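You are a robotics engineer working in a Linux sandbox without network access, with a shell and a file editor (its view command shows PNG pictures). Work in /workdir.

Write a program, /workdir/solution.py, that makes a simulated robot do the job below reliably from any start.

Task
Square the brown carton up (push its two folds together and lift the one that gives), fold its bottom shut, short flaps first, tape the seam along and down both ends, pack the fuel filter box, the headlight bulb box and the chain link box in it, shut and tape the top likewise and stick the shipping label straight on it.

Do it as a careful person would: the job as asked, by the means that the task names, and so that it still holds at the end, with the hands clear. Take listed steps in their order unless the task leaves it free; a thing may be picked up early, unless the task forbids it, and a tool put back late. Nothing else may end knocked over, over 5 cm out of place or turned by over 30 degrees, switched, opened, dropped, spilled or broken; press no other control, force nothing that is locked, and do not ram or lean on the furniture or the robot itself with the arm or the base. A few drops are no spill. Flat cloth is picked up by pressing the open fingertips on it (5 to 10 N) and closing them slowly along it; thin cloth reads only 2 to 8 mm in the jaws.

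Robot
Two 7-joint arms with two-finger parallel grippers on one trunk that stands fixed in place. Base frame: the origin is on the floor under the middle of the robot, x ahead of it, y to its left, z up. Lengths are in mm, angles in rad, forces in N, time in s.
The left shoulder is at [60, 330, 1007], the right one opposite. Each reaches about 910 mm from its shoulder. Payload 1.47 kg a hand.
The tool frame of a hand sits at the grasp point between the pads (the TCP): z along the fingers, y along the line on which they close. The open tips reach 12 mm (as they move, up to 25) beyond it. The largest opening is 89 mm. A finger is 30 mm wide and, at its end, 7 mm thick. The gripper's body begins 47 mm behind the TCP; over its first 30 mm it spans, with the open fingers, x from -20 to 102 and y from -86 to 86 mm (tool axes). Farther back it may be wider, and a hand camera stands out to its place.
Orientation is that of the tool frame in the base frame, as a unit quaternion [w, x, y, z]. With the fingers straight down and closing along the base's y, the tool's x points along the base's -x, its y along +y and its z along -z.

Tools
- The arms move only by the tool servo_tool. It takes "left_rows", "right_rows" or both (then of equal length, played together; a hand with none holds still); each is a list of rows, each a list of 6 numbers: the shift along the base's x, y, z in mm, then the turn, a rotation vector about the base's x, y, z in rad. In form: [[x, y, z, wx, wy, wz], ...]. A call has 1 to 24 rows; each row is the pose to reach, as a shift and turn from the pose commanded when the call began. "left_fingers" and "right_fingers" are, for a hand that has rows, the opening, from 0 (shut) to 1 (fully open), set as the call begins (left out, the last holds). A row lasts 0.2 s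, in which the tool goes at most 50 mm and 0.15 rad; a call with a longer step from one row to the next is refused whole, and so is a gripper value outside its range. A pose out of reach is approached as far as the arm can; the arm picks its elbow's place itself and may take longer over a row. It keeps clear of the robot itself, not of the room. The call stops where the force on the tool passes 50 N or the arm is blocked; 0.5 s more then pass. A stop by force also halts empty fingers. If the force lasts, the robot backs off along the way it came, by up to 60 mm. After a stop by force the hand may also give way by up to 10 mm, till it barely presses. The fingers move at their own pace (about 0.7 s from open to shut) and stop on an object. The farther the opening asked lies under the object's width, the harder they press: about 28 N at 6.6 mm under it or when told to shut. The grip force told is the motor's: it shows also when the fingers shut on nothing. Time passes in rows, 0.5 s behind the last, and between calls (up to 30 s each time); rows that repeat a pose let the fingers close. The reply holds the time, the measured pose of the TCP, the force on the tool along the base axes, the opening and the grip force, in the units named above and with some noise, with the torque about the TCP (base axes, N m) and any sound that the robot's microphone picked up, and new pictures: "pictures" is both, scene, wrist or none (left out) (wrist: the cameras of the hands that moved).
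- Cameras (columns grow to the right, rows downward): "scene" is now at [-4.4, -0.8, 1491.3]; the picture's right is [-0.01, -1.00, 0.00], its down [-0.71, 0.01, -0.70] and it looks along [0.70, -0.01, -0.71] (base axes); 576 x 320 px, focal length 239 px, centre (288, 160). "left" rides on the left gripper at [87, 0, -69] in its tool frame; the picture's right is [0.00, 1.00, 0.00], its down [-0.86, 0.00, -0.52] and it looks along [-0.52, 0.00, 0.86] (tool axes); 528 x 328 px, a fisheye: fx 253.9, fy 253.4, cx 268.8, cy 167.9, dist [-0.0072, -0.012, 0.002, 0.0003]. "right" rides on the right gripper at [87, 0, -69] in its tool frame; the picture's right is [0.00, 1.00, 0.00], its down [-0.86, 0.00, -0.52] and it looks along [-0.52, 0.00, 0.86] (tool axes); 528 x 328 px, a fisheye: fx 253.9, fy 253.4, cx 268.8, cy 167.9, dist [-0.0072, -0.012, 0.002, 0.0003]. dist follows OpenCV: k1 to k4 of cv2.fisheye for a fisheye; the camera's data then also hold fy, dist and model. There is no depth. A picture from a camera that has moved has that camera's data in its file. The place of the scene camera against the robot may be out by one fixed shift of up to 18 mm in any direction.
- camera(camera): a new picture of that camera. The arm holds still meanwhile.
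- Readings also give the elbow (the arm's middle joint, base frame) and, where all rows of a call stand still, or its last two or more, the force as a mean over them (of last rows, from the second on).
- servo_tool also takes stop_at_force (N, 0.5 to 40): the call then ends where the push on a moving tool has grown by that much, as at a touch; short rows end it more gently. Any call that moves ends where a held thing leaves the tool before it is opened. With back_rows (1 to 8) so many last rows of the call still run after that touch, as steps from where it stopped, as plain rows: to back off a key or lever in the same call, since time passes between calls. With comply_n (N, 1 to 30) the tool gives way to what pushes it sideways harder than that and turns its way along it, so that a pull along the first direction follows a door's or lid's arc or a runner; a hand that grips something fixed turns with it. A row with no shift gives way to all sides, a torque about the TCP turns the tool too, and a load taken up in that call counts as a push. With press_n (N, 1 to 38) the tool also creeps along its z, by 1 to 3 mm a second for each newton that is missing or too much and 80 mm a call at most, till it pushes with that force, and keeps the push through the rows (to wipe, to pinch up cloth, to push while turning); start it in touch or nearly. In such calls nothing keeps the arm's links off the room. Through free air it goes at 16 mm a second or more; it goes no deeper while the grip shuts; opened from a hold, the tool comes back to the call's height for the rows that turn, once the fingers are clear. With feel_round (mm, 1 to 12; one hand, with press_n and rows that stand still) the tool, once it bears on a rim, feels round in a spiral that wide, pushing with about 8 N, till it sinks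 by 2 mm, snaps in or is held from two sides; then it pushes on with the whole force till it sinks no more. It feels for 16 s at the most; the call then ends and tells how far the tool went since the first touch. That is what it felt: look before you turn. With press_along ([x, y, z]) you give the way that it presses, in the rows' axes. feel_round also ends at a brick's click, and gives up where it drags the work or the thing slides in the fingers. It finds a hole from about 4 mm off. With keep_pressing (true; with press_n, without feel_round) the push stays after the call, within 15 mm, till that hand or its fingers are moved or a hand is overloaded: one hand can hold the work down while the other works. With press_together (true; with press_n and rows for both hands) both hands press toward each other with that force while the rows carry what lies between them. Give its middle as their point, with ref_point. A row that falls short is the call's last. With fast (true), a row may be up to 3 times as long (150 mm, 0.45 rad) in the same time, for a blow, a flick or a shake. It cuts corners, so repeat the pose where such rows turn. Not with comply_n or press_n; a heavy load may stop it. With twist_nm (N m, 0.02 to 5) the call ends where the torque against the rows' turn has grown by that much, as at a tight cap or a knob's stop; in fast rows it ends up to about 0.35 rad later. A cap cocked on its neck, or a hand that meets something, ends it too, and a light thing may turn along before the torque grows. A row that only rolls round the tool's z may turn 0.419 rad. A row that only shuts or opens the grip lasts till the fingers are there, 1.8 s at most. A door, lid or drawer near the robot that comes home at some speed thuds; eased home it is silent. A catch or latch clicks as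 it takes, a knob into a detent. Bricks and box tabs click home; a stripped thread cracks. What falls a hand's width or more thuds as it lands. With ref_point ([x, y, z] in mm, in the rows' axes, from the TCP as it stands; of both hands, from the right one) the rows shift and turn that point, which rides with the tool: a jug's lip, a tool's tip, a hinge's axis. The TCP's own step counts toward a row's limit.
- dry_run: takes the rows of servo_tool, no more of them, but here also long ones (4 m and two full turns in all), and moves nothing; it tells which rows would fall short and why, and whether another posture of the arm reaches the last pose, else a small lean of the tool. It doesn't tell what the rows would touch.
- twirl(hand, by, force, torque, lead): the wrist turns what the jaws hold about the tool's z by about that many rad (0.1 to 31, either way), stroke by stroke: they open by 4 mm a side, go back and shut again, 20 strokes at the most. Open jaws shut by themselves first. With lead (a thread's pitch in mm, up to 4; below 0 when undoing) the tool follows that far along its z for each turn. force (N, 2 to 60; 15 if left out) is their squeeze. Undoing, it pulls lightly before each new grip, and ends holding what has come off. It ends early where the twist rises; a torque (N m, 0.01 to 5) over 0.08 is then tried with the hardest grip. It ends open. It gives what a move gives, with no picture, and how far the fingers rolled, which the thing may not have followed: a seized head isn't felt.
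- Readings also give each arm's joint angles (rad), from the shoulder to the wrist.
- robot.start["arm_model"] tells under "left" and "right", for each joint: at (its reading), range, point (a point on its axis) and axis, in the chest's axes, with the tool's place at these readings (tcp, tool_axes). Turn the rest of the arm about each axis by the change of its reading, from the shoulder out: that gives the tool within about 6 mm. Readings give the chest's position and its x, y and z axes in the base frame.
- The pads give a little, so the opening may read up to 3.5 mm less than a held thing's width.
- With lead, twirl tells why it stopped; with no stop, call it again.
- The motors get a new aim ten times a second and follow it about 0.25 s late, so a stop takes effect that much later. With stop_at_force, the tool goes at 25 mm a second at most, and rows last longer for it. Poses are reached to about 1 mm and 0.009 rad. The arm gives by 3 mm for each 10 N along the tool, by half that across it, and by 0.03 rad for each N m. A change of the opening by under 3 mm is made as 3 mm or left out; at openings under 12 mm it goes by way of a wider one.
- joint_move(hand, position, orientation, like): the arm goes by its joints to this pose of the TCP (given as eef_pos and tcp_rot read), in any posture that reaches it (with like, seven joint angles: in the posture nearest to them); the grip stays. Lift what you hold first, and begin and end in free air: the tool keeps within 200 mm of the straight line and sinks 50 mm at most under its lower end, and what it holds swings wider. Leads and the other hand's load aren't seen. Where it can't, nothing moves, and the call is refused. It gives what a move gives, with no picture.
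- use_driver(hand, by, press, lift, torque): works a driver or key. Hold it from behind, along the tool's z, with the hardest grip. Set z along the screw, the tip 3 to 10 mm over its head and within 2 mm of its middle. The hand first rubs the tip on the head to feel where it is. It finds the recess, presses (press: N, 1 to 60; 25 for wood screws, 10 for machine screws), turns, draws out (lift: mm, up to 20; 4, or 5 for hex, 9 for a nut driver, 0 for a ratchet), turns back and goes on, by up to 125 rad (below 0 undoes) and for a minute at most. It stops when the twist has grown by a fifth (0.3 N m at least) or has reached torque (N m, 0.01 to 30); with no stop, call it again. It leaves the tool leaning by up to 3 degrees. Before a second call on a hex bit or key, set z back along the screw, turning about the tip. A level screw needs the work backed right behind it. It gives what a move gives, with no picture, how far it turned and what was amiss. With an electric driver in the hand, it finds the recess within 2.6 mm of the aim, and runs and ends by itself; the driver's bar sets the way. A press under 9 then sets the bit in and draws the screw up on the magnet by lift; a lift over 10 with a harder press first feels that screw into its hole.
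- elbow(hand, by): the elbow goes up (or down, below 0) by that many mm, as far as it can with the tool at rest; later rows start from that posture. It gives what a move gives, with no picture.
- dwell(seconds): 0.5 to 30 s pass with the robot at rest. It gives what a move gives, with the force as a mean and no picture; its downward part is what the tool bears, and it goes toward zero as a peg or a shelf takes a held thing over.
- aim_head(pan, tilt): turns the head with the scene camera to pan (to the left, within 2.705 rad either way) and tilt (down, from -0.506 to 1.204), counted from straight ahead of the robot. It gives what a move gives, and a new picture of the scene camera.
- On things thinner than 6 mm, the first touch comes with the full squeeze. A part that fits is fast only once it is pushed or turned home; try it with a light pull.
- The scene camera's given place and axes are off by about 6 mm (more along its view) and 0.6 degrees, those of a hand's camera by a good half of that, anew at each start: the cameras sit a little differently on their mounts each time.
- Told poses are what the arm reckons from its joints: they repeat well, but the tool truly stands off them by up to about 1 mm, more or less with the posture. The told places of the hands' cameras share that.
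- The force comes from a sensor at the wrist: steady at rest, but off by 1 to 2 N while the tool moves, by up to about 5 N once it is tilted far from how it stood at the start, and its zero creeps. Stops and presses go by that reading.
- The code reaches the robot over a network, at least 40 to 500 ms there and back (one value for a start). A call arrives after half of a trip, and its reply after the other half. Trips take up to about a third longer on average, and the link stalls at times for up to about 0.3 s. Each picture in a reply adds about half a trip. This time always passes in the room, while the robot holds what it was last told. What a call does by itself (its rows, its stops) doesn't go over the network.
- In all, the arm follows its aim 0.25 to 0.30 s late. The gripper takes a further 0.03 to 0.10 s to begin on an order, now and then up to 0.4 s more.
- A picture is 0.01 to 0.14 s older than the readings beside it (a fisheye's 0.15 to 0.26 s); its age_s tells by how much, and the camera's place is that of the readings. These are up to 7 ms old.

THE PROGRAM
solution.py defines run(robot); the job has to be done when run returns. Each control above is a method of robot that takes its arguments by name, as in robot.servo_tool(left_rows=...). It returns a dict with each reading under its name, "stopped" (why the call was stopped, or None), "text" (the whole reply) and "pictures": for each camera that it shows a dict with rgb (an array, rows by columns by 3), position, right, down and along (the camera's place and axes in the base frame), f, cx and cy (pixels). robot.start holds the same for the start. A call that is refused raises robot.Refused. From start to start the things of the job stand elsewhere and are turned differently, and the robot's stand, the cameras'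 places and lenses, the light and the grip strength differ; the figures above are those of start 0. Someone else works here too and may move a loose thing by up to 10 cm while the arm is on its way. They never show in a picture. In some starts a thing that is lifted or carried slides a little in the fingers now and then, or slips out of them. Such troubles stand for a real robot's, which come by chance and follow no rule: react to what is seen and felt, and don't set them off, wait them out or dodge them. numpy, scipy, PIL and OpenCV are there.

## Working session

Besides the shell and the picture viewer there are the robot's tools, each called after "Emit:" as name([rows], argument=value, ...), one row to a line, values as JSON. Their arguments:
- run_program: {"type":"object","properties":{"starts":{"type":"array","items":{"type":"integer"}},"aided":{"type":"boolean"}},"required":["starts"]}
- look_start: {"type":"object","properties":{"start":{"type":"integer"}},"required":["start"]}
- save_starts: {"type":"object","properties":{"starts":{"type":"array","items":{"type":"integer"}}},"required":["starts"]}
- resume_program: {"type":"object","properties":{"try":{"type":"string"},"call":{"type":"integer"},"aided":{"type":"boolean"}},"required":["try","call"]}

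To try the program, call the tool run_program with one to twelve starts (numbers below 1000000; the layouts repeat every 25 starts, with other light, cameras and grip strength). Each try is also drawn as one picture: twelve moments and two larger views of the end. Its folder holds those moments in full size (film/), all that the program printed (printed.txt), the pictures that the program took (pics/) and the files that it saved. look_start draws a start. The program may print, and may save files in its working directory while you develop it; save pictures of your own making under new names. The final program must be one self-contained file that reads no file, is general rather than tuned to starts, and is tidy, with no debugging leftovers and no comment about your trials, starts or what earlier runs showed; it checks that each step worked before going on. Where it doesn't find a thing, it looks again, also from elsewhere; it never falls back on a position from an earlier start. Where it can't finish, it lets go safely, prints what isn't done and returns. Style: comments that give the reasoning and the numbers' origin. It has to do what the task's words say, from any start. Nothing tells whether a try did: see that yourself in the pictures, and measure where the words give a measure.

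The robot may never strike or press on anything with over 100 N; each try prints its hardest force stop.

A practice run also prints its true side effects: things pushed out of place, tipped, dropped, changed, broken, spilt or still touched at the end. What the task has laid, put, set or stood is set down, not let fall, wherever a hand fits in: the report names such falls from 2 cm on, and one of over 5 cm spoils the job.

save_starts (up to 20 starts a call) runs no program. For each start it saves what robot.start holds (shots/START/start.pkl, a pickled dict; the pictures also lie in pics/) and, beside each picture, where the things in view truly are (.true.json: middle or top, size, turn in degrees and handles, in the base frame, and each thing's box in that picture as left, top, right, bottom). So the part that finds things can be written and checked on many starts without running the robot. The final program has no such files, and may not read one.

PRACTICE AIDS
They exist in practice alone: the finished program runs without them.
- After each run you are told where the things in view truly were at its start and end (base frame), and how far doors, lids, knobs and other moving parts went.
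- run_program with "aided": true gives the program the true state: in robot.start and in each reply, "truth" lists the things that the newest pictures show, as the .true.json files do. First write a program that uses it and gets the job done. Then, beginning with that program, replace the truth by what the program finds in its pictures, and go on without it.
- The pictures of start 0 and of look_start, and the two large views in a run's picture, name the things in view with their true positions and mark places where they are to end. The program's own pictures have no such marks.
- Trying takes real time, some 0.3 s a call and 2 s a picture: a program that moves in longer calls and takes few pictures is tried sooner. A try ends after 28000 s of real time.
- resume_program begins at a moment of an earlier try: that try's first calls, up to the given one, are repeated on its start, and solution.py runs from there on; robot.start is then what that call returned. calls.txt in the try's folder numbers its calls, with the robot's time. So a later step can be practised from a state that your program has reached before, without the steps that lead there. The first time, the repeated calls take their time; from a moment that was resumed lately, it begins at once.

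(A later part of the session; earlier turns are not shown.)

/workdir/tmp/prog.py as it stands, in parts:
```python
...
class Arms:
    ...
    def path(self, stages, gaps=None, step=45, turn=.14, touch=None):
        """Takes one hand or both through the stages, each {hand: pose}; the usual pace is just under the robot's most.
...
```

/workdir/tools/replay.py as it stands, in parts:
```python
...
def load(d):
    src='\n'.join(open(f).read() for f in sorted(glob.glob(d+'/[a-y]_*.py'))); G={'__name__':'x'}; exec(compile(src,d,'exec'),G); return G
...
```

```bash
cd /workdir; cat prog/f_job.py
```

```text
# ================================================================ the job

TRIES = 6       # for each step
HOLD_DOWN = 15  # N on the shut flaps: twice what the roller presses with, so the carton neither slides nor tips


class Job(Handling):
    def __init__(self, robot):
        super().__init__(robot)
        self.bench = None           # where the carton is worked on
        self.gun_home = None        # where the tape gun belongs, until it is seen there again
        self.seat = None            # how it sits in the right jaws
        self.label_skew = None      # how the label lies in the left jaws, while it does

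    def steps(self):
        return [('find the things', self.survey),
                ('square the carton up', self.square),
                ('stand it bottom up', self.stand_up),
                ('fold the bottom shut', self.shut, BOTTOM_OPEN, BOTTOM_SHUT),
                ('tape the bottom', self.tape, BOTTOM_TAPED),
                ('lay the tape gun aside', self.tidy_gun),
                ('lay the carton on its side', self.quarter_turn, BOTTOM_TAPED, ON_SIDE),
                ('stand it on its bottom', self.quarter_turn, ON_SIDE, TOP_OPEN),
                *((f'pack the {name}', self.pack, name) for name in BOXES),
                ('fold the top shut', self.shut, TOP_OPEN, TOP_SHUT),
                ('tape the top', self.tape, TOP_TAPED),
                ('stick the label on', self.stick_label),
                ('press the label down', self.press_label),
                ('leave the tape gun in its place', self.tidy_gun)]

    # ------------------------------------------------------------ squaring up

    def room_to_square(self, flat):
        stages = [feeling_poses(flat), *(squaring_poses(flat, angle, 0) for angle in (0, 25, 45, 65, 85)),
                  clamp_poses(squared_place(flat).at(z=LYING), flat.yaw, 0, WIDE)]
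        feet = [flat.at(-30, y) for y in (-FOLD - 25, FOLD + 25)]       # both hands have to feel the table
        return self.find_room(flat, footprint(flat, RIM, FOLD + 5), stages, feet)

    def room_to_swing(self, flat, end, angle):
        places = [swung(flat, end, angle * part) for part in (0, .5, 1)]
        swept = np.vstack([footprint(place, RIM + 5, FOLD + 5) for place in places])
        stages = [{RIGHT: swing_pose(place, end, np.sign(angle), 15)} for place in places]
        return self.find_room(flat, swept, stages, [place.p - 90 * X for place in places])

    def plan_flat(self, flat):
        """Room to square the flat carton as it is turned, or else to turn it further: (room, end to push, angle)."""
        room = abs(flat.yaw) < 33 and self.room_to_square(flat)     # turned more, it is out of the wrists' ranges
        if room:
            return room, 0, 0
        angle = np.clip(-flat.yaw, -30, 30)
        for end in (-1, 1):
            room = self.room_to_swing(flat, end, angle)
            if room and abs(angle) > 5:
                return room, end, angle
        raise Setback('there is no room to open the carton')

    def drag_flat(self, flat, target):
        """Fingers grip card better than the table does, but it lags by about a seventh of the way."""
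        pose = pressing(flat.at(z=3 * BOARD), 0, 10, OPEN)
        self.travel({RIGHT: moved(pose, 12 * UP)}, self.over())
        self.bear(RIGHT, pose, 7)
        self.shift(RIGHT, 1.15 * (target.p - flat.p), step=8)

    def swing_flat(self, flat, end, angle):
        sense = np.sign(angle)
        start = swing_pose(flat, end, sense, 15)
        self.travel({RIGHT: moved(start, 20 * UP)}, self.over(), {RIGHT: 0})
        arc = [swing_pose(swung(flat, end, part), end, sense) for part in np.linspace(0, angle, 5)]
        self.move(RIGHT, start, *arc, step=8)

    def lay_out(self):
        """Slides and turns the flat carton till its bottom faces the robot and both hands get at its folds."""
        for _ in range(20):
            self.rest(LEFT)
            flat = self.locate(FLAT)
            (target, needed), end, angle = self.plan_flat(flat)
            half_way = Place((flat.p + target.p) / 2, flat.yaw)
            if self.clear_away(np.vstack([needed, footprint(half_way, RIM, FOLD)])):
                continue
            if norm(target.p - flat.p) > 5:
                self.drag_flat(flat, target)
            elif angle:
                self.swing_flat(flat, end, angle)
            else:
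                return flat
            self.shift(RIGHT, 40 * UP, step=15)
        raise Setback('the flat carton does not follow the fingers')

    def feel_table(self, flat):
        """Sets both hands down beside the folds; tells by how much each finds the table above its reckoned height."""
        above = {hand: moved(pose, 20 * UP) for hand, pose in feeling_poses(flat).items()}
        self.travel(above, self.over(), {LEFT: 0, RIGHT: 0})
        level = {}
        for hand in HANDS:
            self.shift(hand, -30 * UP, step=2, touch=2)
            level[hand] = hand_points(self.pose(hand), 0)[:, 2].min() - TABLE
            if abs(level[hand]) > 3:
                raise Setback('a finger did not come down beside the carton')
        self.confirm(LEFT, FLAT, flat, 15)
        return level

    def square(self):
        """Pushes the two folds together and lifts the one that gives, the right one, till the carton is a tube."""
        self.stance = None
        flat = self.lay_out()
        level = self.feel_table(flat)       # the creases have to be met to a millimetre

        def poses(angle, squeeze):
            return {hand: moved(pose, level[hand] * UP) for hand, pose in squaring_poses(flat, angle, squeeze).items()}
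        self.path([poses(0, -APART), poses(0, -APART / 2)], step=6)
        self.grip(RIGHT, 25)
        idle = self.force(RIGHT)
        # The arms give way: 22 mm of squeeze make the 15 to 20 N under which the fold starts to rise.
        self.path([poses(0, 22)], step=4)
        self.path([poses(angle, 22) for angle in (5, 8, 12, 18, 25)], step=3)
        if norm(self.force(RIGHT) - idle) < 4:
            raise Setback('the fold did not rise with the fingers')
        self.path([poses(angle, np.interp(angle, [25, 60], [22, 5])) for angle in range(30, 86, 5)], step=8)
        # The left hand has to leave now, so the right one presses down till friction alone holds the carton.
        self.path([poses(88, 10)], step=4)
        self.move(LEFT, *(moved(self.aim[LEFT], flat.vector(0, y, z)) for y, z in ((12, 0), (110, 170))))
        # Creases spring back by some 48 degrees, so the walls are bent to 135, which is as far as they go.
        self.move(RIGHT, *(poses(a, np.interp(a, [95, 120], [10, 4]))[RIGHT] for a in range(95, 136, 10)), step=8)
        self.wait(2)
        self.move(RIGHT, *(poses(angle, 4)[RIGHT] for angle in (125, 115, 105, 95, 90)), step=8)
        self.shift(RIGHT, flat.vector(0, -10, 40), step=8)
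        self.carton, self.stance = squared_place(flat), TUBE
        self.measure(TUBE)
        del self.places[FLAT]

    # ------------------------------------------------------------ turning the carton

    def find_bench(self):
        """Where the carton can be turned, folded, packed and taped: at best midway in both arms' ranges.

        The farthest reaches are those of turning, of packing the right slot and of folding the far flap.
        """
        wish = Place(V(500, -180, TABLE), 0)
        stages = [clamp_poses(wish.at(z=LID + HIGH_GRIP), 0, LEAST_LEAN, WIDE),
                  {LEFT: slot_pose(wish, BOXES['headlight bulb box'], SLOTS[1], FLOOR + 100)},
                  {LEFT: far_flap_pose(wish.raised(RIM), 0, 15)}]
        swept = np.vstack([footprint(wish.shifted(-20), 110, HALF_L + 10), footprint(wish, 35, 165)])  # carton, gun
        room = self.find_room(wish, swept, stages, [wish.at(-LYING - 5.5)],
                              toll=lambda place: 6 * abs(pinch_skew(self.places[LABEL], place)))
        if not room:
            raise Setback('there is no room to stand the carton')
        return room

    def stand_up(self):
        self.bench, needed = self.find_bench()
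        self.clear_away(needed)
        self.quarter_turn(TUBE, BOTTOM_OPEN)

    def descend(self, poses):
        """Lowers both hands beside the carton, gently, in case it has been moved."""
        if self.path([poses], touch=6):
            raise Setback('a hand met something on its way down beside the carton')

    def quarter_turn(self, before, after):
        """Lifts the carton between both hands, tips its near side up and sets it on the bench."""
        self.measure(before, after)
        if self.stance is after:
            return
        grip = HIGH_GRIP if after is TOP_OPEN else 0
        high = 200                      # the corners swing 147 mm wide, and have to pass over the boxes

        def poses(place, height, lean, half):
            return clamp_poses(place.at(*height * UP + Ry(lean - last) @ UP * grip), place.yaw, lean, half)
        # The right hand leans back at first and forward at last, as evenly as the things under its camera allow.
        for last in range(40, LEAST_LEAN - 1, -5):
            lowest = poses(self.bench, after.middle, last, WIDE)[RIGHT]
            if clearance(hand_points(lowest, 0), self.blocks(self.places)) > 12:
                break
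        first = last - 96               # the carton lags by 6 degrees
        over = TABLE + before.top + 50
        self.travel(poses(self.carton, before.top + 15, -20, WIDE + 10), over, {LEFT: 0, RIGHT: 0})
        self.descend(poses(self.carton, before.middle, -20, WIDE))
        self.path([poses(self.carton, before.middle, first, WIDE)], step=25)
        idle = self.force(LEFT)
        self.path([poses(self.carton, before.middle, first, TIGHT)], step=5)
        self.path([poses(self.carton, high, first, TIGHT),
                   *(poses(self.bench, high, lean, TIGHT) for lean in range(first, last + 1, 16)),
                   poses(self.bench, after.middle + 12, last, TIGHT)], step=18, turn=.1)
        if norm(self.force(LEFT) - idle) > 4:       # it has come along
            self.carton, self.stance = self.bench, after
        self.path([poses(self.bench, after.middle, last, TIGHT)], step=3)
        self.path([poses(self.bench, after.middle, last, WIDE)], step=6)
        for hand in HANDS:
            self.rest(hand)
        self.measure(after)

    # ------------------------------------------------------------ folding

    def shut(self, before, after):
        """Folds the carton's upper four flaps; the left hand then holds them.

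        A flap takes 4 N and the carton weighs 1 N, so every push is balanced by the other hand or comes from above.
        Flaps spring half way back, so each is held until the next one covers it.
        """
        if not self.hold:
            self.measure(before)
            for fold in (self.fold_short_flaps, self.fold_far_flap, self.fold_near_flap):
                fold(self.carton.raised(before.middle))
            self.stance, self.hold = after, 'seam'
        self.measure(after)

    def fold_short_flaps(self, middle):
        """Both go half way together; then the left one leads, so that the right hand ends up on both."""
        def poses(left, right):
            return {LEFT: left_flap_pose(middle, left), RIGHT: right_flap_pose(middle, right)}
        above = {hand: moved(pose, 45 * UP) for hand, pose in poses(-12, -12).items()}
        self.travel(above, self.over(), {LEFT: 0, RIGHT: OPEN})
        self.descend(poses(-12, -12))
        idle = self.force(RIGHT)[2]
        self.path([poses(*angles) for angles in zip((0, 15, 30, 45, 60, 75, 90, 90, 90, 90),
                                                    (0, 15, 30, 42, 48, 52, 56, 70, 82, 95))], step=6)
        if self.force(RIGHT)[2] - idle < 1.5:
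            raise Setback('the short flaps are not under the fingers')

    def fold_far_flap(self, middle):
        """The left hand presses on its edge and draws it in by friction; then the right one takes it over."""
        depths = {0: 12, 10: 12, 22: 10, 30: 8, 38: 6, 45: 5, 60: 4, 75: 4, 90: 8}      # by angle; 12 mm make 10 N
        self.shift(LEFT, middle.vector(0, 40, 110))
        self.move(LEFT, far_flap_pose(middle, 0, 30), far_flap_pose(middle, 0, 8))
        self.move(LEFT, *(far_flap_pose(middle, a, -depth) for a, depth in depths.items() if a <= 45), step=4)
        self.shift(RIGHT, 110 * UP, step=15)        # from 45 degrees on, this flap keeps the short ones down
        self.move(LEFT, *(far_flap_pose(middle, a, -depth) for a, depth in depths.items() if a > 45), step=6)
        hold = pressing(middle.at(42, -5, LID), middle.yaw + 95, 50)    # with the knuckles out of the near flap's arc
        self.travel({RIGHT: moved(hold, 15 * UP)}, self.over() - 30, {RIGHT: 0})
        if abs(self.bear(RIGHT, hold, HOLD_DOWN)) > 2 * BOARD:
            raise Setback('the far flap is not down')

    def fold_near_flap(self, middle):
        self.travel({LEFT: near_flap_pose(middle, -12)}, self.over() - 20, {LEFT: 48})
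        idle = self.force(LEFT)[2]
        self.move(LEFT, *(near_flap_pose(middle, angle) for angle in range(0, 91, 15)), step=6)
        if not -3 < self.bear(LEFT, near_flap_pose(middle, 90), HOLD_DOWN, idle) < 8:
            raise Setback('the flaps are not shut')
        self.shift(RIGHT, middle.vector(0, -60, 60))

    # ------------------------------------------------------------ taping

    def pick_gun(self):
        self.rest(RIGHT)
        self.seat = Seat(0, GUN_TILT)
        self.close_in(RIGHT, GUN, lambda: gun_grasp(self.places[GUN], self.seat), 130)
        pose = gun_grasp(self.places[GUN], self.seat)
        self.move(RIGHT, moved(pose, 60 * UP), gap=60)
        self.reach_down(RIGHT, GUN, pose)
        self.confirm(RIGHT, GUN, self.places[GUN], 7)
        self.gun_home = self.places[GUN]
        self.take(RIGHT, GUN, [GUN_HANDLE])

    def tidy_gun(self):
        """Sees that the gun is back in its place. After a slip that may take five stages."""
        for _ in range(8):
            if not self.gun_home:
                return
            self.locate(STRAY_GUN, self.places[GUN])
            gun = self.places[GUN] = self.places.pop(STRAY_GUN)
            pic = self.picture(RIGHT)
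            lie = max(LIES, key=lambda lie: match(pic, lie.model, gun, 6, 2)[0])
            if lie is PLATE_DOWN and norm(gun.p - self.gun_home.p) < 20 and abs(gun.yaw - self.gun_home.yaw) < 8:
                self.gun_home = None
            else:
                self.fetch_gun(gun, lie)
        raise Setback('the tape gun is not in its place')

    def fetch_gun(self, gun, lie):
        open_spot = V(self.near_edge + 185, self.carton.p[1] - 300, TABLE)      # half a gun's length is free all round
        target, grasp, goal, free = fetching_plan(gun, lie, self.gun_home, open_spot)
        self.rest(RIGHT)
        self.travel({RIGHT: moved(grasp, 60 * UP)}, self.over(), {RIGHT: lie.widths[0] + 40})
        self.reach_down(RIGHT, GUN, grasp)
        self.take(RIGHT, GUN, lie.widths)
        barred = clearance(np.linspace(gun.at(GUN_MIDDLE), open_spot, 20), self.others(GUN)) < 30
        self.travel({RIGHT: moved(goal, 30 * UP)}, self.over() if barred else grasp[0][2] + 40, **LADEN)
        self.lower(RIGHT, goal, deeper=15)
        self.release(RIGHT, self.gap(RIGHT) + 45)
        self.places[GUN] = target
        self.move(RIGHT, free, turn=.07)        # as the hand comes upright, a tipped gun sinks off the lower finger
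        if self.hold:
            self.keep_bearing(LEFT)

    def hold_aside(self, middle):
        """Puts the left hand beside the seam, where it keeps the carton from tipping under the roller."""
        *way, hold = way_aside(middle)
        if self.hold:
            self.shift(LEFT, middle.vector(0, 10, 35), step=15)
            self.shift(LEFT, -60 * X)
        self.hold = None
        self.move(LEFT, *way, gap=0)
        self.unwind(LEFT, way[-1], ELBOW_BACK)
        self.move(LEFT, moved(hold, 12 * UP))
        self.bear(LEFT, hold, HOLD_DOWN)
        self.hold = 'aside'

    def release_lid(self):
        hold, self.hold = self.hold, None
        if hold == 'aside':
            self.move(LEFT, *way_aside(self.carton.raised(self.stance.middle))[::-1])

    def tape(self, after):
        """Fetches the gun, tapes the seam that is uppermost, and returns the gun."""
        self.tidy_gun()
        if not self.hold:       # a second strip, over one that fell short
            self.measure(after)
            self.hold_aside(self.carton.raised(after.middle))
        middle = self.carton.raised(after.middle)
        self.pick_gun()
        self.keep_bearing(LEFT)         # a touch of either hand makes both give way
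        self.carry_gun(nose_down(self.places[GUN]), moved(turned_round(self.carton), 30 * UP))
        self.unwind(RIGHT, self.aim[RIGHT], ELBOW_OUT)
        try:
            self.roll_tape(middle)
        finally:
            with contextlib.suppress(Setback):      # a gun lost on the way back is fetched later
                self.return_gun(middle)
        self.let_go()
        self.release_lid()
        self.stance = after
        self.check_tape()

    def carry_gun(self, *goals, pace=LADEN):
        """Takes the gun through its poses, turning it about its roller, and sees how it then sits in the jaws.

        Its nose sinks by up to 10 degrees in a weak grip, which would put the roller 35 mm beside the seam.
        """
        legs = itertools.pairwise([held_gun(self.aim[RIGHT], self.seat), *goals])
        way = [blend(*leg, part) for leg in legs for part in (.25, .5, .75, 1)]
        self.move(RIGHT, *(gun_hand(pose, self.seat) for pose in way), **pace)
        self.seat = gun_seat(self.picture(RIGHT), self.pose(RIGHT))

    def weigh_gun(self, middle):
        """What the gun's weight does to the force and to the arm at both ends of its range of pitch: (idle, sag).

        It ends with the roller 30 mm off the start of its stroke.
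        """
        poses = {LOW_PITCH: on_seam(self.carton.shifted(30), -340, 50, LOW_PITCH),
                 STEEP_PITCH: on_seam(middle, -150, -10, STEEP_PITCH)}
        idle, sag = {}, {}
        for pitch, pose in poses.items():
            self.carry_gun(on_seam(self.carton, -200, 50, 85), pose)
            idle[pitch], sag[pitch] = self.force(RIGHT), self.pose(RIGHT)[0] - self.aim[RIGHT][0]
            if self.seat.slide > 15 or self.seat.tilt > 58:     # else the jaws get pried open, or the wrist runs out
                raise Setback('the tape gun has slid in the jaws')
        return idle, sag

    def roll_tape(self, middle):
        """Rolls the tape on by feel, and cuts it."""
        idle, sag = self.weigh_gun(middle)
        error = -8 * Y      # of the carton's and the roller's places, as felt so far; at first on the safe side

        def hand_pose(point, pitch):
            return moved(gun_hand(on_seam(middle, *(point + error)[1:], pitch), self.seat), -at_pitch(sag, pitch))

        def roll_to(point, normal, pitch):
            """Tape takes hold from 4 N on. On the walls the lever is long, and much more would pry the jaws open."""
            newtons, give = np.interp(normal[2], [0, 1], [5.3, 7.5]), at_pitch(ROLLER_GIVE, pitch)
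            for _ in range(10):
                self.move(RIGHT, hand_pose(point - newtons * give @ normal, pitch), step=4, turn=.06)
                force = (self.force(RIGHT) - at_pitch(idle, pitch)) @ Rz(middle.yaw) * (Y + UP)
                felt = unit(force + 2 * normal)     # the surface's true normal in touch, the planned one in free air
                excess = force @ felt - newtons
                error[:] += np.clip(.7 * excess * (felt @ give @ felt), -3, 3) * felt
                if force @ felt > 4.4 and excess < 4:
                    return
            raise Setback('the roller lost the carton')

        self.heard = ''
        for point, normal, pitch in tape_stroke():
            if point[1] == 0:
                error[1] -= ROLLER_PLAY
            roll_to(point, normal, pitch)
            if point[1] == TAPE_HOLDS and self.hold == 'seam':
                if 'rip' not in self.heard:
                    raise Setback('no tape is heard coming off the roll')
                self.hold_aside(middle)
                roll_to(point, normal, pitch)
        self.heard = ''
        for pitch in (46, 50, 54):      # raising the handle brings the blade to the tape
            self.move(RIGHT, hand_pose(point - 5 * normal, pitch), turn=.05)
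            if 'snap' in self.heard:
                return

    def return_gun(self, middle):
        """Takes the gun from anywhere on its stroke outward, over the carton, down beside it, and to its place."""
        if not self.holding[RIGHT]:
            return
        roller, axes = held_gun(self.aim[RIGHT], self.seat)
        (_, y, z), handle = (roller - middle.p) @ Rz(middle.yaw), -axes[:, 0] @ Rz(middle.yaw)
        if y > -140:
            y, pitch = min(1.17 * y, 140), max(heading(handle[1:]), 55)
            self.carry_gun(on_seam(middle, y, z + 30, pitch), pace={'step': 12})
            if y > -125:
                self.carry_gun(on_seam(middle, y, 100, pitch), on_seam(middle, -200, 100, 85))
        self.carry_gun(on_seam(self.carton, -200, 70, 85))
        self.carry_gun(turned_round(self.carton), nose_down(self.gun_home))
        self.holding[RIGHT] = gun_grasp(self.gun_home, self.seat)

    def check_tape(self):
        """Looks at the seam from above and from both ends, as glare can hide the tape in any one view."""
        pics = [self.measure(self.stance)]
        middle, tails = self.carton.raised(self.stance.middle), []
        for hand in (RIGHT, LEFT):
            pics.append(self.look(hand, middle.at(0, SIDE[hand] * 290), 250))
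            tails += [taped(pics[-1], middle, SIDE[hand] * (HALF_L + BOARD), z) for z in (36, 18)]
        seam = [any(taped(pic, middle, y, LID) for pic in pics) for y in range(-90, 91, 30)]
        if not all(seam + tails):
            raise Setback('the tape does not run along the seam and down both ends')

    # ------------------------------------------------------------ packing

    def contents(self):
        """For each slot, the boxes that are seen in it; 250 square mm are a tenth of the smallest one's top."""
        pic = self.measure(TOP_OPEN)

        def seen(box, slot):
            return colour_area(pic, box.colour, self.carton.shifted(y=slot.y).raised(50), (HALF_W - 5, 45)) > 250
        return {slot: [name for name, box in BOXES.items() if seen(box, slot)] for slot in SLOTS}

    def pack(self, name):
        contents = self.contents()
        if name not in itertools.chain(*contents.values()):     # it may be in already, after slipping from the fingers
            self.put_in(name, contents)
            if name not in itertools.chain(*self.contents().values()):
                raise Setback(f'the {name} is not seen in the carton')
        del self.places[name]

    def put_in(self, name, contents):
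        """Sets a box on the floor of the carton if a slot is free, or else on a box that leaves it the height."""
        box = BOXES[name]
        floors = {slot: FLOOR + sum(BOXES[other].height for other in contents[slot]) for slot in SLOTS}
        slot = min(SLOTS, key=lambda slot: (floors[slot] > FLOOR, floors[slot] + box.height > CEILING))
        ways = [(turn, slot.tilt, slot.grip, 0) for turn in (0, 180)]
        if not self.box_grip(name, ways, 7):        # as it lies, it can't be held the way that the slot needs
            self.park(name, footprint(self.carton, HALF_W, HALF_L))
        self.pick_box(name, ways)
        *way_in, goal = (slot_pose(self.carton, box, slot, floor) for floor in (205, 190, 145, 100, floors[slot]))
        self.travel({LEFT: way_in[0]}, self.over(), step=30)
        if self.move(LEFT, *way_in[1:], touch=6) or not self.lower(LEFT, goal, deeper=floors[slot] + 1):
            raise Setback(f'the {name} does not come to rest where it should')
        self.release(LEFT, min(self.gap(LEFT) + 6, WIDEST_GAP))
        self.shift(LEFT, 30 * UP, step=8)
        self.move(LEFT, *way_in[::-1], gap=30, step=20)

    # ------------------------------------------------------------ labelling

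    def pick_label(self):
        """Pinches the label's free end with the left hand, and peels it up from its stand."""
        self.rest(RIGHT)
        skew = pinch_skew(self.locate(LABEL), self.carton)
        self.travel({LEFT: (LEVEL[0], REST[LEFT][1])}, self.over())
        self.unwind(LEFT, self.aim[LEFT])
        self.move(LEFT, (LEVEL[0], LEVEL[1] @ Rz(90)), LEVEL)
        self.close_in(LEFT, LABEL, lambda: label_approach(self.places[LABEL], skew)[0], 96)
        label = self.places[LABEL]
        before, *over_end = label_approach(label, skew)
        self.move(LEFT, moved(before, 80 * UP), gap=30)
        self.reach_down(LEFT, LABEL, before)
        self.move(LEFT, *over_end, step=8)
        self.grip(LEFT, 0)
        self.move(LEFT, label_grasp(label, LABEL_HEIGHT + 40, 75, skew), step=4)
        self.shift(LEFT, 100 * UP, step=20)
        if spot_near(self.picture(LEFT), LABEL, label, allowance=.1):
            raise Setback('the label is still on its stand')
        self.label_skew = skew
        self.move(LEFT, LEVEL, STEEP, step=25, turn=.1)

    def stick_label(self):
        """Lays the label on the carton, square to its edges.

        Its free end droops and lands first. The held end sticks to the lower finger, so the right hand pins the label
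        to the carton while the left one slides off.
        """
        self.measure(TOP_TAPED)
        if self.label_skew is None:
            self.pick_label()
        target, skew = label_target(self.carton), self.label_skew

        def held(above, back=0):
            return label_grasp(target.shifted(-back), TOP_TAPED.top + above, 70, skew)
        self.move(LEFT, STEEP, held(110), held(70), step=20, turn=.1)
        self.travel({RIGHT: label_pat(target, 110, 40)}, self.over(), {RIGHT: 30})
        free_end = target.shifted(25).raised(TOP_TAPED.top + 45)
        if colour_area(self.picture(RIGHT), 'white', free_end, (15, 30)) < 700:     # of 1800 square mm
            self.label_skew = None
            raise Setback('the label is not in the fingers')
        self.move(LEFT, held(14), step=6)
        self.move(RIGHT, label_pat(target, 30, 25))
        self.move(RIGHT, label_pat(target, 30, -7), step=8)
        self.move(LEFT, held(18), gap=13)
        self.label_skew = None
        self.move(LEFT, held(18, 36), step=6)
        self.move(LEFT, held(80, 70), STEEP)

    def press_label(self):
        """The fingers grip too well to rub it down, so they pat it: softly, and long enough for the lagging arm."""
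        target = label_target(self.carton)
        heights = 8, 4, 0, -3, -6, -6, -6, 8, 8
        pats = [label_pat(target, along, above) for along in range(48, -50, -19) for above in heights]
        self.move(RIGHT, label_pat(target, 30, 8), *pats, step=20)
        self.move(RIGHT, label_pat(target, 0, 60), label_pat(target, 80, 100))
        score, place = match(self.picture(RIGHT), label_model(TOP_TAPED.top), target, 35, 15)
        if score < MODELS[LABEL][1] or abs(wrap(place.yaw - target.yaw)) > 5:
            raise Setback('the label is not seen lying straight on the carton')


def run(robot):
    job = Job(robot)
    steps = job.steps()
    for number, (name, step, *arguments) in enumerate(steps):
        for _ in range(TRIES):
            try:
                step(*arguments)
                break
            except (Setback, robot.Refused) as why:
                print(f'Could not {name}: {why}')
                job.let_go()
        else:
            with contextlib.suppress(Setback, robot.Refused):
                job.release_lid()
            job.let_go()
            print('Not done: ' + '; '.join(step[0] for step in steps[number:]))
            return
    print('The carton is packed, taped and labelled.')
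```

```bash
cd /workdir; cat prog/e_work.py
```

```text
# ================================================================ finding things, and room to work in

WORK_DEPTH = 395        # of the table's front part; behind it stand things that are no part of the job
SEARCH_DISTANCE, SEARCH_REACH = 480, 330        # from so far off, a picture shows that much to either side

# From where the table is searched: each hand's own half first, then the rest of what it can see.
STATIONS = {LEFT: [V(610, 110, TABLE), V(560, -100, TABLE), V(680, 300, TABLE)],
            RIGHT: [V(610, -380, TABLE), V(580, -620, TABLE), V(720, -500, TABLE), V(560, -120, TABLE)]}


class Workplace(Arms):
    """What is known of the table and the things on it."""

    def __init__(self, robot):
        super().__init__(robot)
        self.places = {}                        # the loose things on the table, as last seen
        self.near_edge = self.left_edge = None
        self.carton = self.stance = None        # once it is squared
        self.hold = None                        # where the left hand holds the shut flaps down: 'seam' or 'aside'

    def over(self):
        """A height of the TCP at which the fingers, and a box in them, pass over everything."""
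        return TABLE + (self.stance.top if self.stance else LABEL_HEIGHT) + 75

    def look(self, hand, target, distance):
        self.travel({hand: view_pose(hand, target, distance)}, self.over(), {hand: OPEN})
        return self.picture(hand)

    def survey(self):
        """Calibrates both hand cameras, and finds the table's edges and all things of the job."""
        for hand in HANDS:
            self.unwind(hand, view_pose(hand, STATIONS[hand][0], SEARCH_DISTANCE))
        for hand, other, tone, names in ((LEFT, RIGHT, WOOD, [*BOXES, LABEL]), (RIGHT, LEFT, CARD, [GUN, FLAT])):
            station = STATIONS[hand][0]
            self.rest(other)
            self.calibrate(hand, station)
            pic = self.look(hand, station, SEARCH_DISTANCE)
            pic['cast'] = self.cast[hand] = colour_cast(pic, tone)
            if hand == LEFT:
                self.near_edge, self.left_edge = table_edges(pic, station)
            for name in names:
                self.locate(name, spot(pic, name, station, SEARCH_REACH))

    def locate(self, name, glimpse=None):
        """Looks closely where a thing was last seen, and searches the table if it isn't there."""
        hand, distance = (RIGHT, 370) if name in LARGE else (LEFT, 320)
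        place = glimpse or self.places.get(name)
        for station in [None, *STATIONS[hand]]:
            if station is not None:
                place = spot(self.look(hand, station, SEARCH_DISTANCE), name, station, SEARCH_REACH)
            if place:       # it may be moved by 100 mm while the hand is on its way
                place = spot(self.look(hand, place.p, distance), name, place.p, 120)
            if place:
                self.places[name] = place
                return place
        raise Setback(f'the {name} is nowhere to be seen')

    def measure(self, *stances):
        """Looks at the carton, from two places if need be. Notes where it is and which of the stances fits best."""
        if not self.hold:
            self.rest(LEFT)
        for aside, farther in ((0, 0), (-60, 70)):
            target = self.carton.at(0, self.stance.aside + aside, self.stance.top)
            pic = self.look(RIGHT, target, self.stance.distance + farther)
            for reach, spread in ((25, 8), (125, 40)):      # where it was left, then where it may have been moved to
                fits = [(*match(pic, stance.model, self.carton.raised(stance.top), reach, spread), stance)
                        for stance in stances]
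                score, place, stance = max(fits, key=lambda fit: fit[0] - fit[2].least)
                if score > stance.least:
                    self.carton, self.stance = place.raised(-stance.top), stance
                    return pic
        raise Setback(f'the carton is not seen {stances[0].name}')

    def blocks(self, names):
        return [block for name in names if name in self.places for block in blocks_of(name, self.places[name])]

    def others(self, name):
        """All that stands about one thing."""
        carton = [carton_block(self.carton, self.stance)] if self.stance else []
        return self.blocks(set(self.places) - {name}) + carton

    def find_room(self, wish, points, stages, feet, toll=lambda place: 0):
        """The place nearest to wish for some work, and the points that it needs free there; or None.

        For the work at wish, points are what the carton sweeps, stages the hands' poses, and feet the points that
        have to be over the table. Label and gun must be 6 mm clear, and should be 15; a box can be moved, which
        counts as 50 mm of way. toll tells what else speaks against a place, also in mm.
        """
        poses = [item for stage in stages for item in stage.items()]
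        points = np.vstack([points] + [hand_points(pose, 25) for _, pose in poses])
        back = Block(Place(V(self.near_edge + WORK_DEPTH + 300, 0, TABLE), 0), 300, 1000, 60)
        fixed, boxes = self.blocks([LABEL, GUN]) + [back], self.blocks(BOXES)
        least, best = math.inf, None
        for shift in sorted((V(x, y, 0) for x, y in itertools.product(range(-250, 251, 10), repeat=2)), key=norm):
            if norm(shift) >= least:
                break
            if min(foot[0] for foot in feet) + shift[0] < self.near_edge:
                continue
            if not all(in_reach(hand, moved(pose, shift)) for hand, pose in poses):
                continue
            place, needed = Place(wish.p + shift, wish.yaw), points + shift
            free, in_the_way = clearance(needed, fixed), sum(clearance(needed, [box]) < 10 for box in boxes)
            cost = norm(shift) + 8 * max(15 - free, 0) + 50 * in_the_way + toll(place)
            if free > 6 and cost < least:
                least, best = cost, (place, needed)
        return best


# ================================================================ picking up and setting down

LIFT = 80       # of a thing that is picked up; it then clears the label's stand


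class Handling(Workplace):
    """Takes hold of the boxes and the tape gun, and puts them down again."""

    def close_in(self, hand, name, grasp, hover):
        """Hovers over a thing until it is seen where it was expected: someone may have moved it meanwhile."""
        for _ in range(4):
            expected = self.places[name]
            self.travel({hand: moved(grasp(), hover * UP)}, self.over(), {hand: OPEN})
            place = spot_near(self.picture(hand), name, expected, allowance=.05)
            self.places[name] = place or self.locate(name)
            if place and norm(place.p - expected.p) < 8:
                return
        raise Setback(f'the {name} is not where it was seen')

    def reach_down(self, hand, name, pose):
        if self.move(hand, pose, touch=5) and self.pose(hand)[0][2] > pose[0][2] + 4:
            raise Setback(f'the fingers met something above the {name}')

    def confirm(self, hand, name, place, tolerance):
        """A last look, from the fingers, that the thing was not moved while they came down."""
        seen = spot_near(self.picture(hand), name, place, allowance=.08)
        if not seen or norm(seen.p - place.p) > tolerance:
            raise Setback(f'the {name} is not at the fingers as planned')

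    def take(self, hand, name, widths):
        """Shuts the jaws; their gap has to be one of the thing's widths, less 1.5 mm that the pads give."""
        self.grip(hand, 0)
        if all(abs(self.gap(hand) + 1.5 - width) > 4 for width in widths):
            self.grip(hand, widths[0] + 20)
            raise Setback(f'the jaws missed the {name}')
        self.holding[hand] = self.aim[hand]

    def lower(self, hand, pose, deeper=8):
        """Lowers the held thing till it is borne; tells whether that was at the pose, or 18 mm above after a slide."""
        self.wait()
        borne = (self.move(hand, moved(pose, 10 * UP), touch=6)
                 or self.move(hand, moved(pose, -deeper * UP), step=2, touch=3))
        return borne and self.pose(hand)[0][2] - pose[0][2] < 18

    def release(self, hand, gap):
        self.holding[hand] = None
        self.grip(hand, gap)

    def put_back(self, hand):
        """Sets the held thing, if any, down in its place: a box over the carton, the gun low beside it."""
        pose = self.holding[hand]
        if pose:
            if hand == LEFT:
                self.travel({hand: moved(pose, 40 * UP)}, self.over(), **LADEN)
            self.move(hand, moved(pose, 15 * UP), **LADEN)
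            self.lower(hand, pose)
            self.release(hand, self.gap(hand) + (14 if hand == LEFT else 35))
            self.shift(hand, LIFT * UP)

    def box_grip(self, name, ways, margin=3):
        """Of the ways (turn, tilt, grip, cant) to hold a box, the best one: (pose, opening, way), or None.

        Room round the hand and play in the jaws speak for a way; a twisted wrist and a slanting hand against it.
        """
        box, place, blocks = BOXES[name], self.places[name], self.others(name)
        best, most = None, -math.inf
        for way, play in itertools.product(ways, (24, 14)):
            turn, tilt, grip, cant = way
            pose = box_grasp(box, Place(place.p, place.yaw + turn), tilt, grip, cant)
            opening = (box.length if turn % 180 else box.width) + play
            twist = abs(wrap(place.yaw + turn - heading(place.p - SHOULDER[LEFT])))
            if opening > OPEN or twist > 125 or not in_reach(LEFT, moved(pose, LIFT * UP)):
                continue
            points = hand_points(pose, opening)
            free = clearance(points, blocks)
            merit = min(free, 15) + play / 2 - twist / 20 - tilt / 10 - abs(cant)
            if free > margin and points[:, 2].min() >= TABLE and merit > most:
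                best, most = (pose, opening, way), merit
        return best

    def pick_box(self, name, ways):
        """Lifts a box with the left hand, and tells in which of the ways."""
        def plan():
            found = self.box_grip(name, ways)
            if not found:
                raise Setback(f'the fingers have no room at the {name}')
            return found
        self.rest(RIGHT)
        self.close_in(LEFT, name, lambda: plan()[0], LIFT)
        box, (pose, opening, way) = BOXES[name], plan()
        self.move(LEFT, moved(pose, LIFT * UP), gap=opening)
        self.reach_down(LEFT, name, pose)
        turn, *_, cant = way
        widths = [box.length] if turn % 180 else [box.width, box.height]
        self.take(LEFT, name, [width + 14 * abs(sind(cant)) for width in widths])       # canted jaws stand wider
        self.shift(LEFT, LIFT * UP, step=15)
        self.confirm(LEFT, name, self.places[name].raised(LIFT), 9)     # down on the table the label may hide it
        return way

    def park(self, name, keep_free):
        """Moves a box to an open spot on the left of the table, lengthwise to the arm."""
        box, blocks = BOXES[name], self.others(name)

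        def merit(place):       # 70 mm all round are enough for the knuckles; then the nearer to the arm the better
            room = min(clearance(footprint(place, box.length / 2, box.width / 2), blocks),
                       clearance(keep_free, blocks_of(name, place)))
            return min(room, 70) - norm(place.p - V(500, 250, TABLE)) / 20
        grid = itertools.product(np.arange(self.near_edge + 65, 690, 20), np.arange(60, self.left_edge - 50, 20))
        target = max((Place(V(*xy, TABLE), 0) for xy in grid if norm(xy - SHOULDER[LEFT][:2]) > 410), key=merit)
        ways = itertools.product((0, 90, 180, 270), (0, 20, 40), (0, -15), range(-24, 25, 6))
        turn, *way = self.pick_box(name, list(ways))
        self.holding[LEFT] = box_grasp(box, Place(target.p, -(turn % 180)), *way)
        self.put_back(LEFT)
        self.places[name] = target

    def clear_away(self, points):
        """Parks the boxes that stand among the points, the leftmost first; tells whether there were any."""
        names = [name for name in BOXES if clearance(points, self.blocks([name])) < 10]
        for name in sorted(names, key=lambda name: -self.places[name].p[1]):
            self.park(name, points)
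        return bool(names)

    def let_go(self):
        """Frees the hands without dropping or dragging anything; only a hand that holds the flaps down stays."""
        for hand in (RIGHT,) if self.hold else (RIGHT, LEFT):
            for action in (self.put_back, self.rest):
                with contextlib.suppress(Setback, self.robot.Refused):
                    action(hand)
```

View /workdir/runs/069_start150/film.png

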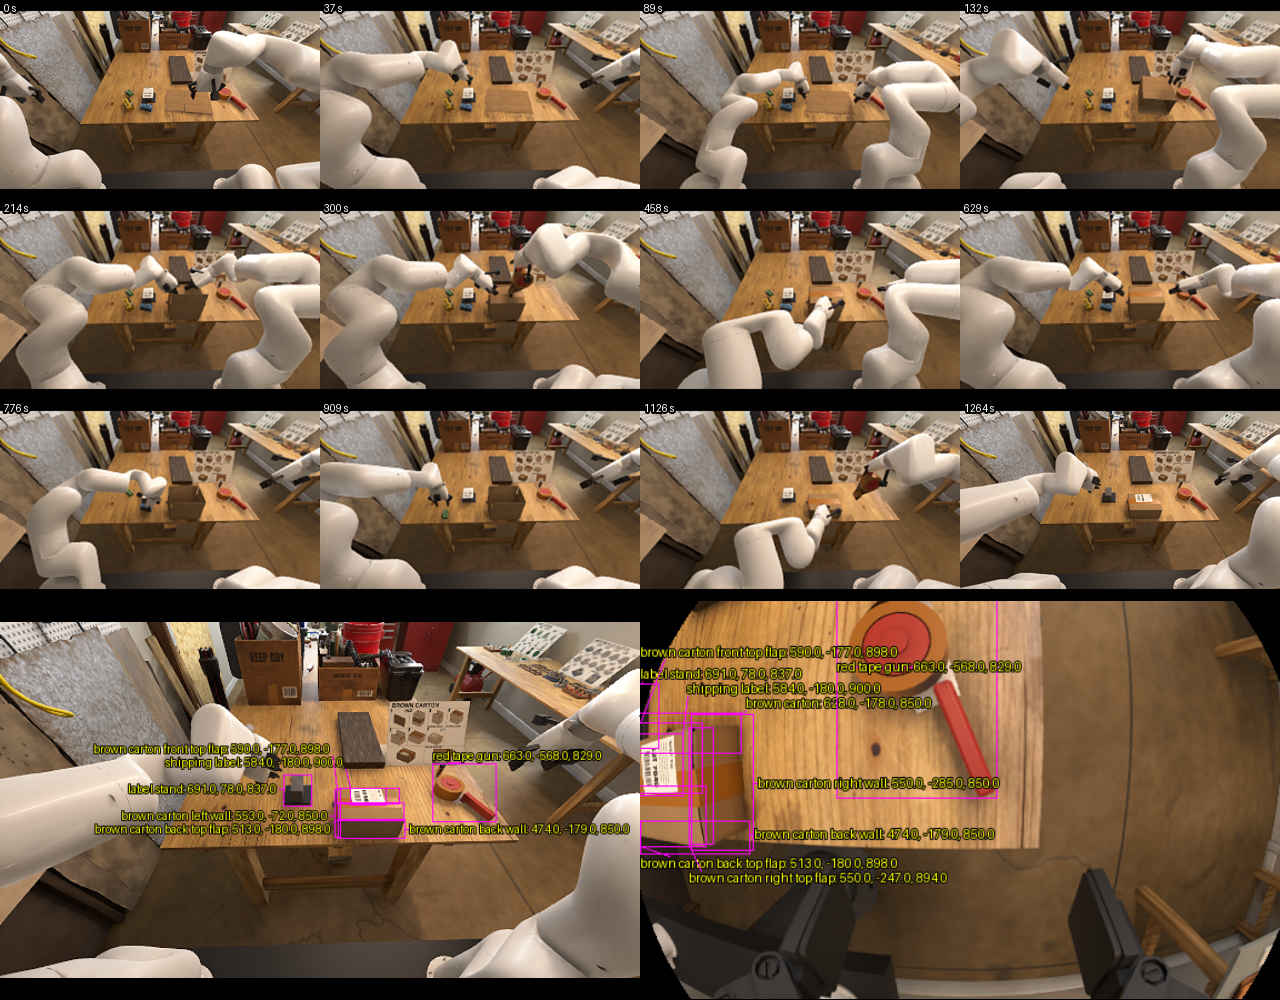

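```bash
cd /workdir; ls runs/069_start150/pics/*.png | xargs -n1 basename | tr '\n' ' '; echo; sed -n 265,312p runs/069_start150/calls.txt | cut -c1-220; cat tools/tails.py; grep -n "def taped" -A22 prog/b_vision.py
```

```text
000_left.png 000_right.png 000_scene.png 012_left.png 016_left.png 019_left.png 023_left.png 026_left.png 030_left.png 033_left.png 037_left.png 044_right.png 048_right.png 051_right.png 055_right.png 059_right.png 063_right.png 066_right.png 076_right.png 083_left.png 105_right.png 108_right.png 129_right.png 133_right.png 158_right.png 165_right.png 169_right.png 174_right.png 184_right.png 188_right.png 275_right.png 279_right.png 282_right.png 286_right.png 304_right.png 307_right.png 310_left.png 319_right.png 322_right.png 325_right.png 339_right.png 343_right.png 347_right.png 358_right.png 361_right.png 420_right.png 423_right.png 427_right.png 431_right.png 448_right.png 451_right.png 454_left.png 457_right.png 459_right.png 465_right.png 484_right.png 487_right.png 505_right.png 508_right.png 514_left.png 520_left.png 535_right.png 538_right.png 544_left.png 551_left.png 562_left.png 572_right.png 579_left.png 582_left.png 585_left.png 591_left.png 606_right.png 609_right.png 615_left.png 621_left.png 631_left.png 638_left.png 652_right.png 655_right.png 677_right.png 683_right.png 688_right.png 692_right.png 702_right.png 705_right.png 772_right.png 776_right.png 779_right.png 783_right.png 799_right.png 802_right.png 805_left.png 811_right.png 818_left.png 825_left.png 833_left.png 838_right.png 851_right.png 854_right.png 856_right.png 
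265 415.3 s camera
266 417.7 s servo_tool
267 418.8 s dwell
268 418.8 s camera
269 420.8 s servo_tool
270 421.6 s joint_move
271 422.7 s dwell
272 424.7 s servo_tool
273 425.4 s joint_move
274 426.5 s dwell
275 429.0 s servo_tool
276 430.1 s dwell
277 430.1 s camera
278 433.4 s dwell
279 433.6 s camera
280 437.7 s servo_tool
281 438.8 s dwell
282 438.8 s camera
283 443.7 s servo_tool
284 445.4 s joint_move
285 446.4 s dwell
286 447.3 s servo_tool
287 448.4 s servo_tool
288 449.2 s servo_tool
289 450.0 s servo_tool
290 452.9 s servo_tool
291 454.0 s joint_move
292 455.0 s dwell
293 457.5 s servo_tool
294 458.6 s dwell
295 458.6 s camera
296 459.9 s servo_tool
297 462.9 s servo_tool
298 463.9 s dwell
299 463.9 s camera
300 465.3 s servo_tool
301 470.9 s servo_tool
302 471.9 s dwell
303 472.0 s camera
304 473.2 s servo_tool
305 474.6 s elbow
306 475.4 s servo_tool
307 476.2 s elbow
308 477.3 s dwell
309 482.9 s servo_tool
310 483.9 s dwell
311 483.9 s camera
312 487.5 s servo_tool
from vt import *
ims=[]
for run in sys.argv[1:]:
    d=glob.glob('/workdir/runs/%s*'%run)[0]
    for n,ch,r,T in pickle.load(open(d+'/recs.pkl','rb')):
        if 'right wall' in T and 'left wall' in T: c=(V(*T['right wall']['centre'])+T['left wall']['centre'])/2; yaw=(T['brown carton']['yaw']+180)%180-90 if 'brown carton' in T else 0
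        if any(x.startswith('check_tape') for x in ch) and not any(x.startswith('measure') for x in ch) and ch[0].startswith('picture'):
            pic,_,rd,mount=pickle.load(open(d+'/p%03d.pkl'%n,'rb')); hand=min(HANDS,key=lambda h:norm(V(*rd[h+'_eef_pos'])-pic['position']))
            pic=lp(run,n,hand); pic=pic[0] if isinstance(pic,tuple) else pic
            m=Place(c,yaw); pts=V(*[[m.at(x,SIDE[hand]*108.5,z) for x in np.arange(-60,60,.6)] for z in np.arange(60,-60,-.6)])
            im=cv2.remap(pic['rgb'],project(pic,pts),None,cv2.INTER_LINEAR)
            for z in range(-40,60,20): cv2.putText(im,'-%d'%z if z>=0 else '%d'%z,(0,int((60-z)/.6)+4),0,.4,(255,255,255))
            ims.append(im)
cv2.imwrite('/workdir/tmp/m.png',np.vstack([np.hstack((ims+[0*ims[0]]*8)[i:i+8]) for i in range(0,len(ims),8)])[...,::-1])
230:def taped(pic, middle, y, z):
231-    """Whether there is tape on the carton's middle line at (y, z); it is redder than the card by 0.2 or more."""
232-    def redness(xs):
233-        return np.median(tones(pic, V([middle.at(x, y, z) for x in xs])) @ V(0, 1, -1))
234-    return redness(range(-14, 15, 2)) - redness([s * x for s in (-1, 1) for x in range(40, 66, 3)]) > .12
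235-
236-
237-def gun_seat(pic, pose):
238-    """How the gun sits in a hand: the seat that lays the outline of its red parts best on the picture."""
239-    normals = [V(cosd(angle), sind(angle), 0) for angle in range(60, 301, 10)]      # the hub's far rim is out of view
240-    rim = [(HUB + HUB_RADIUS * normal, normal) for normal in normals]
241-    rim += [(V(68, y, 39), X) for y in range(-8, 9, 2)]                             # the handle's front end
242-    rim += [(V(x, side * GUN_HANDLE / 2, 38), side * Y) for x in (56, 60, 64) for side in (-1, 1)]
243-    points = V(*(point + out * normal - GUN_GRIP for point, normal in rim for out in (-2.5, -1, 1, 2.5)))
244-    seats = [Seat(slide, tilt) for slide in range(-10, 100) for tilt in range(35, 75)]
245-    scores = []
246-    for play in (-2, 0, 2):     # sideways in the jaws
247-        placed = V(*((points + V(seat.slide, play, 0)) @ ori(0, seat.tilt) for seat in seats)) @ pose[1].T + pose[0]
248-        scores.append(response(tones(pic, placed), 'red', 0, 1) @ np.tile([1, 1, -1, -1], len(rim)))
249-    return seats[np.argmax(np.max(scores, 0))]
250-
251-
252-def mount_error(pics):
```

```bash
cd /workdir; cat > tools/ends.py <<'EOF'
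"""Montage of the end views that check_tape took, from a final (harness-free) run: ends.py RUNPREFIX [starts...]"""
import sys,glob,os,re,cv2,numpy as np,json
def views(d):
    fs=sorted(glob.glob(d+'/pics/*.png')); fs=[(int(os.path.basename(f).split('_')[0]),f) for f in fs]; fs.sort()
    out=[]
    for (a,fa),(b,fb),(c,fc) in zip(fs,fs[1:],fs[2:]):
        if 'right' in fa and 'right' in fb and 'left' in fc and c-b<=4 and a>200:
            j=json.load(open(fb[:-4]+'.json')); k=json.load(open(fc[:-4]+'.json'))
            if abs(j['position'][2]-k['position'][2])<25: out.append((b,fb,fc))
    return out
rows=[]
for d in sorted(glob.glob('/workdir/runs/%s*'%sys.argv[1])):
    if len(sys.argv)>2 and d.split('start')[-1] not in sys.argv[2:]: continue
    ims=[]
    for n,fr,fl in views(d):
        r=cv2.imread(fr)[10:230,0:190]; l=cv2.imread(fl)[10:230,320:528]
        for im,t in ((l,'L'),(r,'R')):
            im=im.copy(); cv2.putText(im,'%s %d %s'%(d.split('start')[-1],n,t),(2,12),0,.45,(255,255,255)); ims.append(im)
    row=np.hstack(ims) if ims else np.zeros((220,10,3),np.uint8); rows.append(row)
w=max(r.shape[1] for r in rows)
cv2.imwrite('/workdir/tmp/m.png',np.vstack([np.pad(r,((0,0),(0,w-r.shape[1]),(0,0))) for r in rows]))
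EOF
python3 tools/ends.py 069 150 152 156 151
```

```text
(no output)
```

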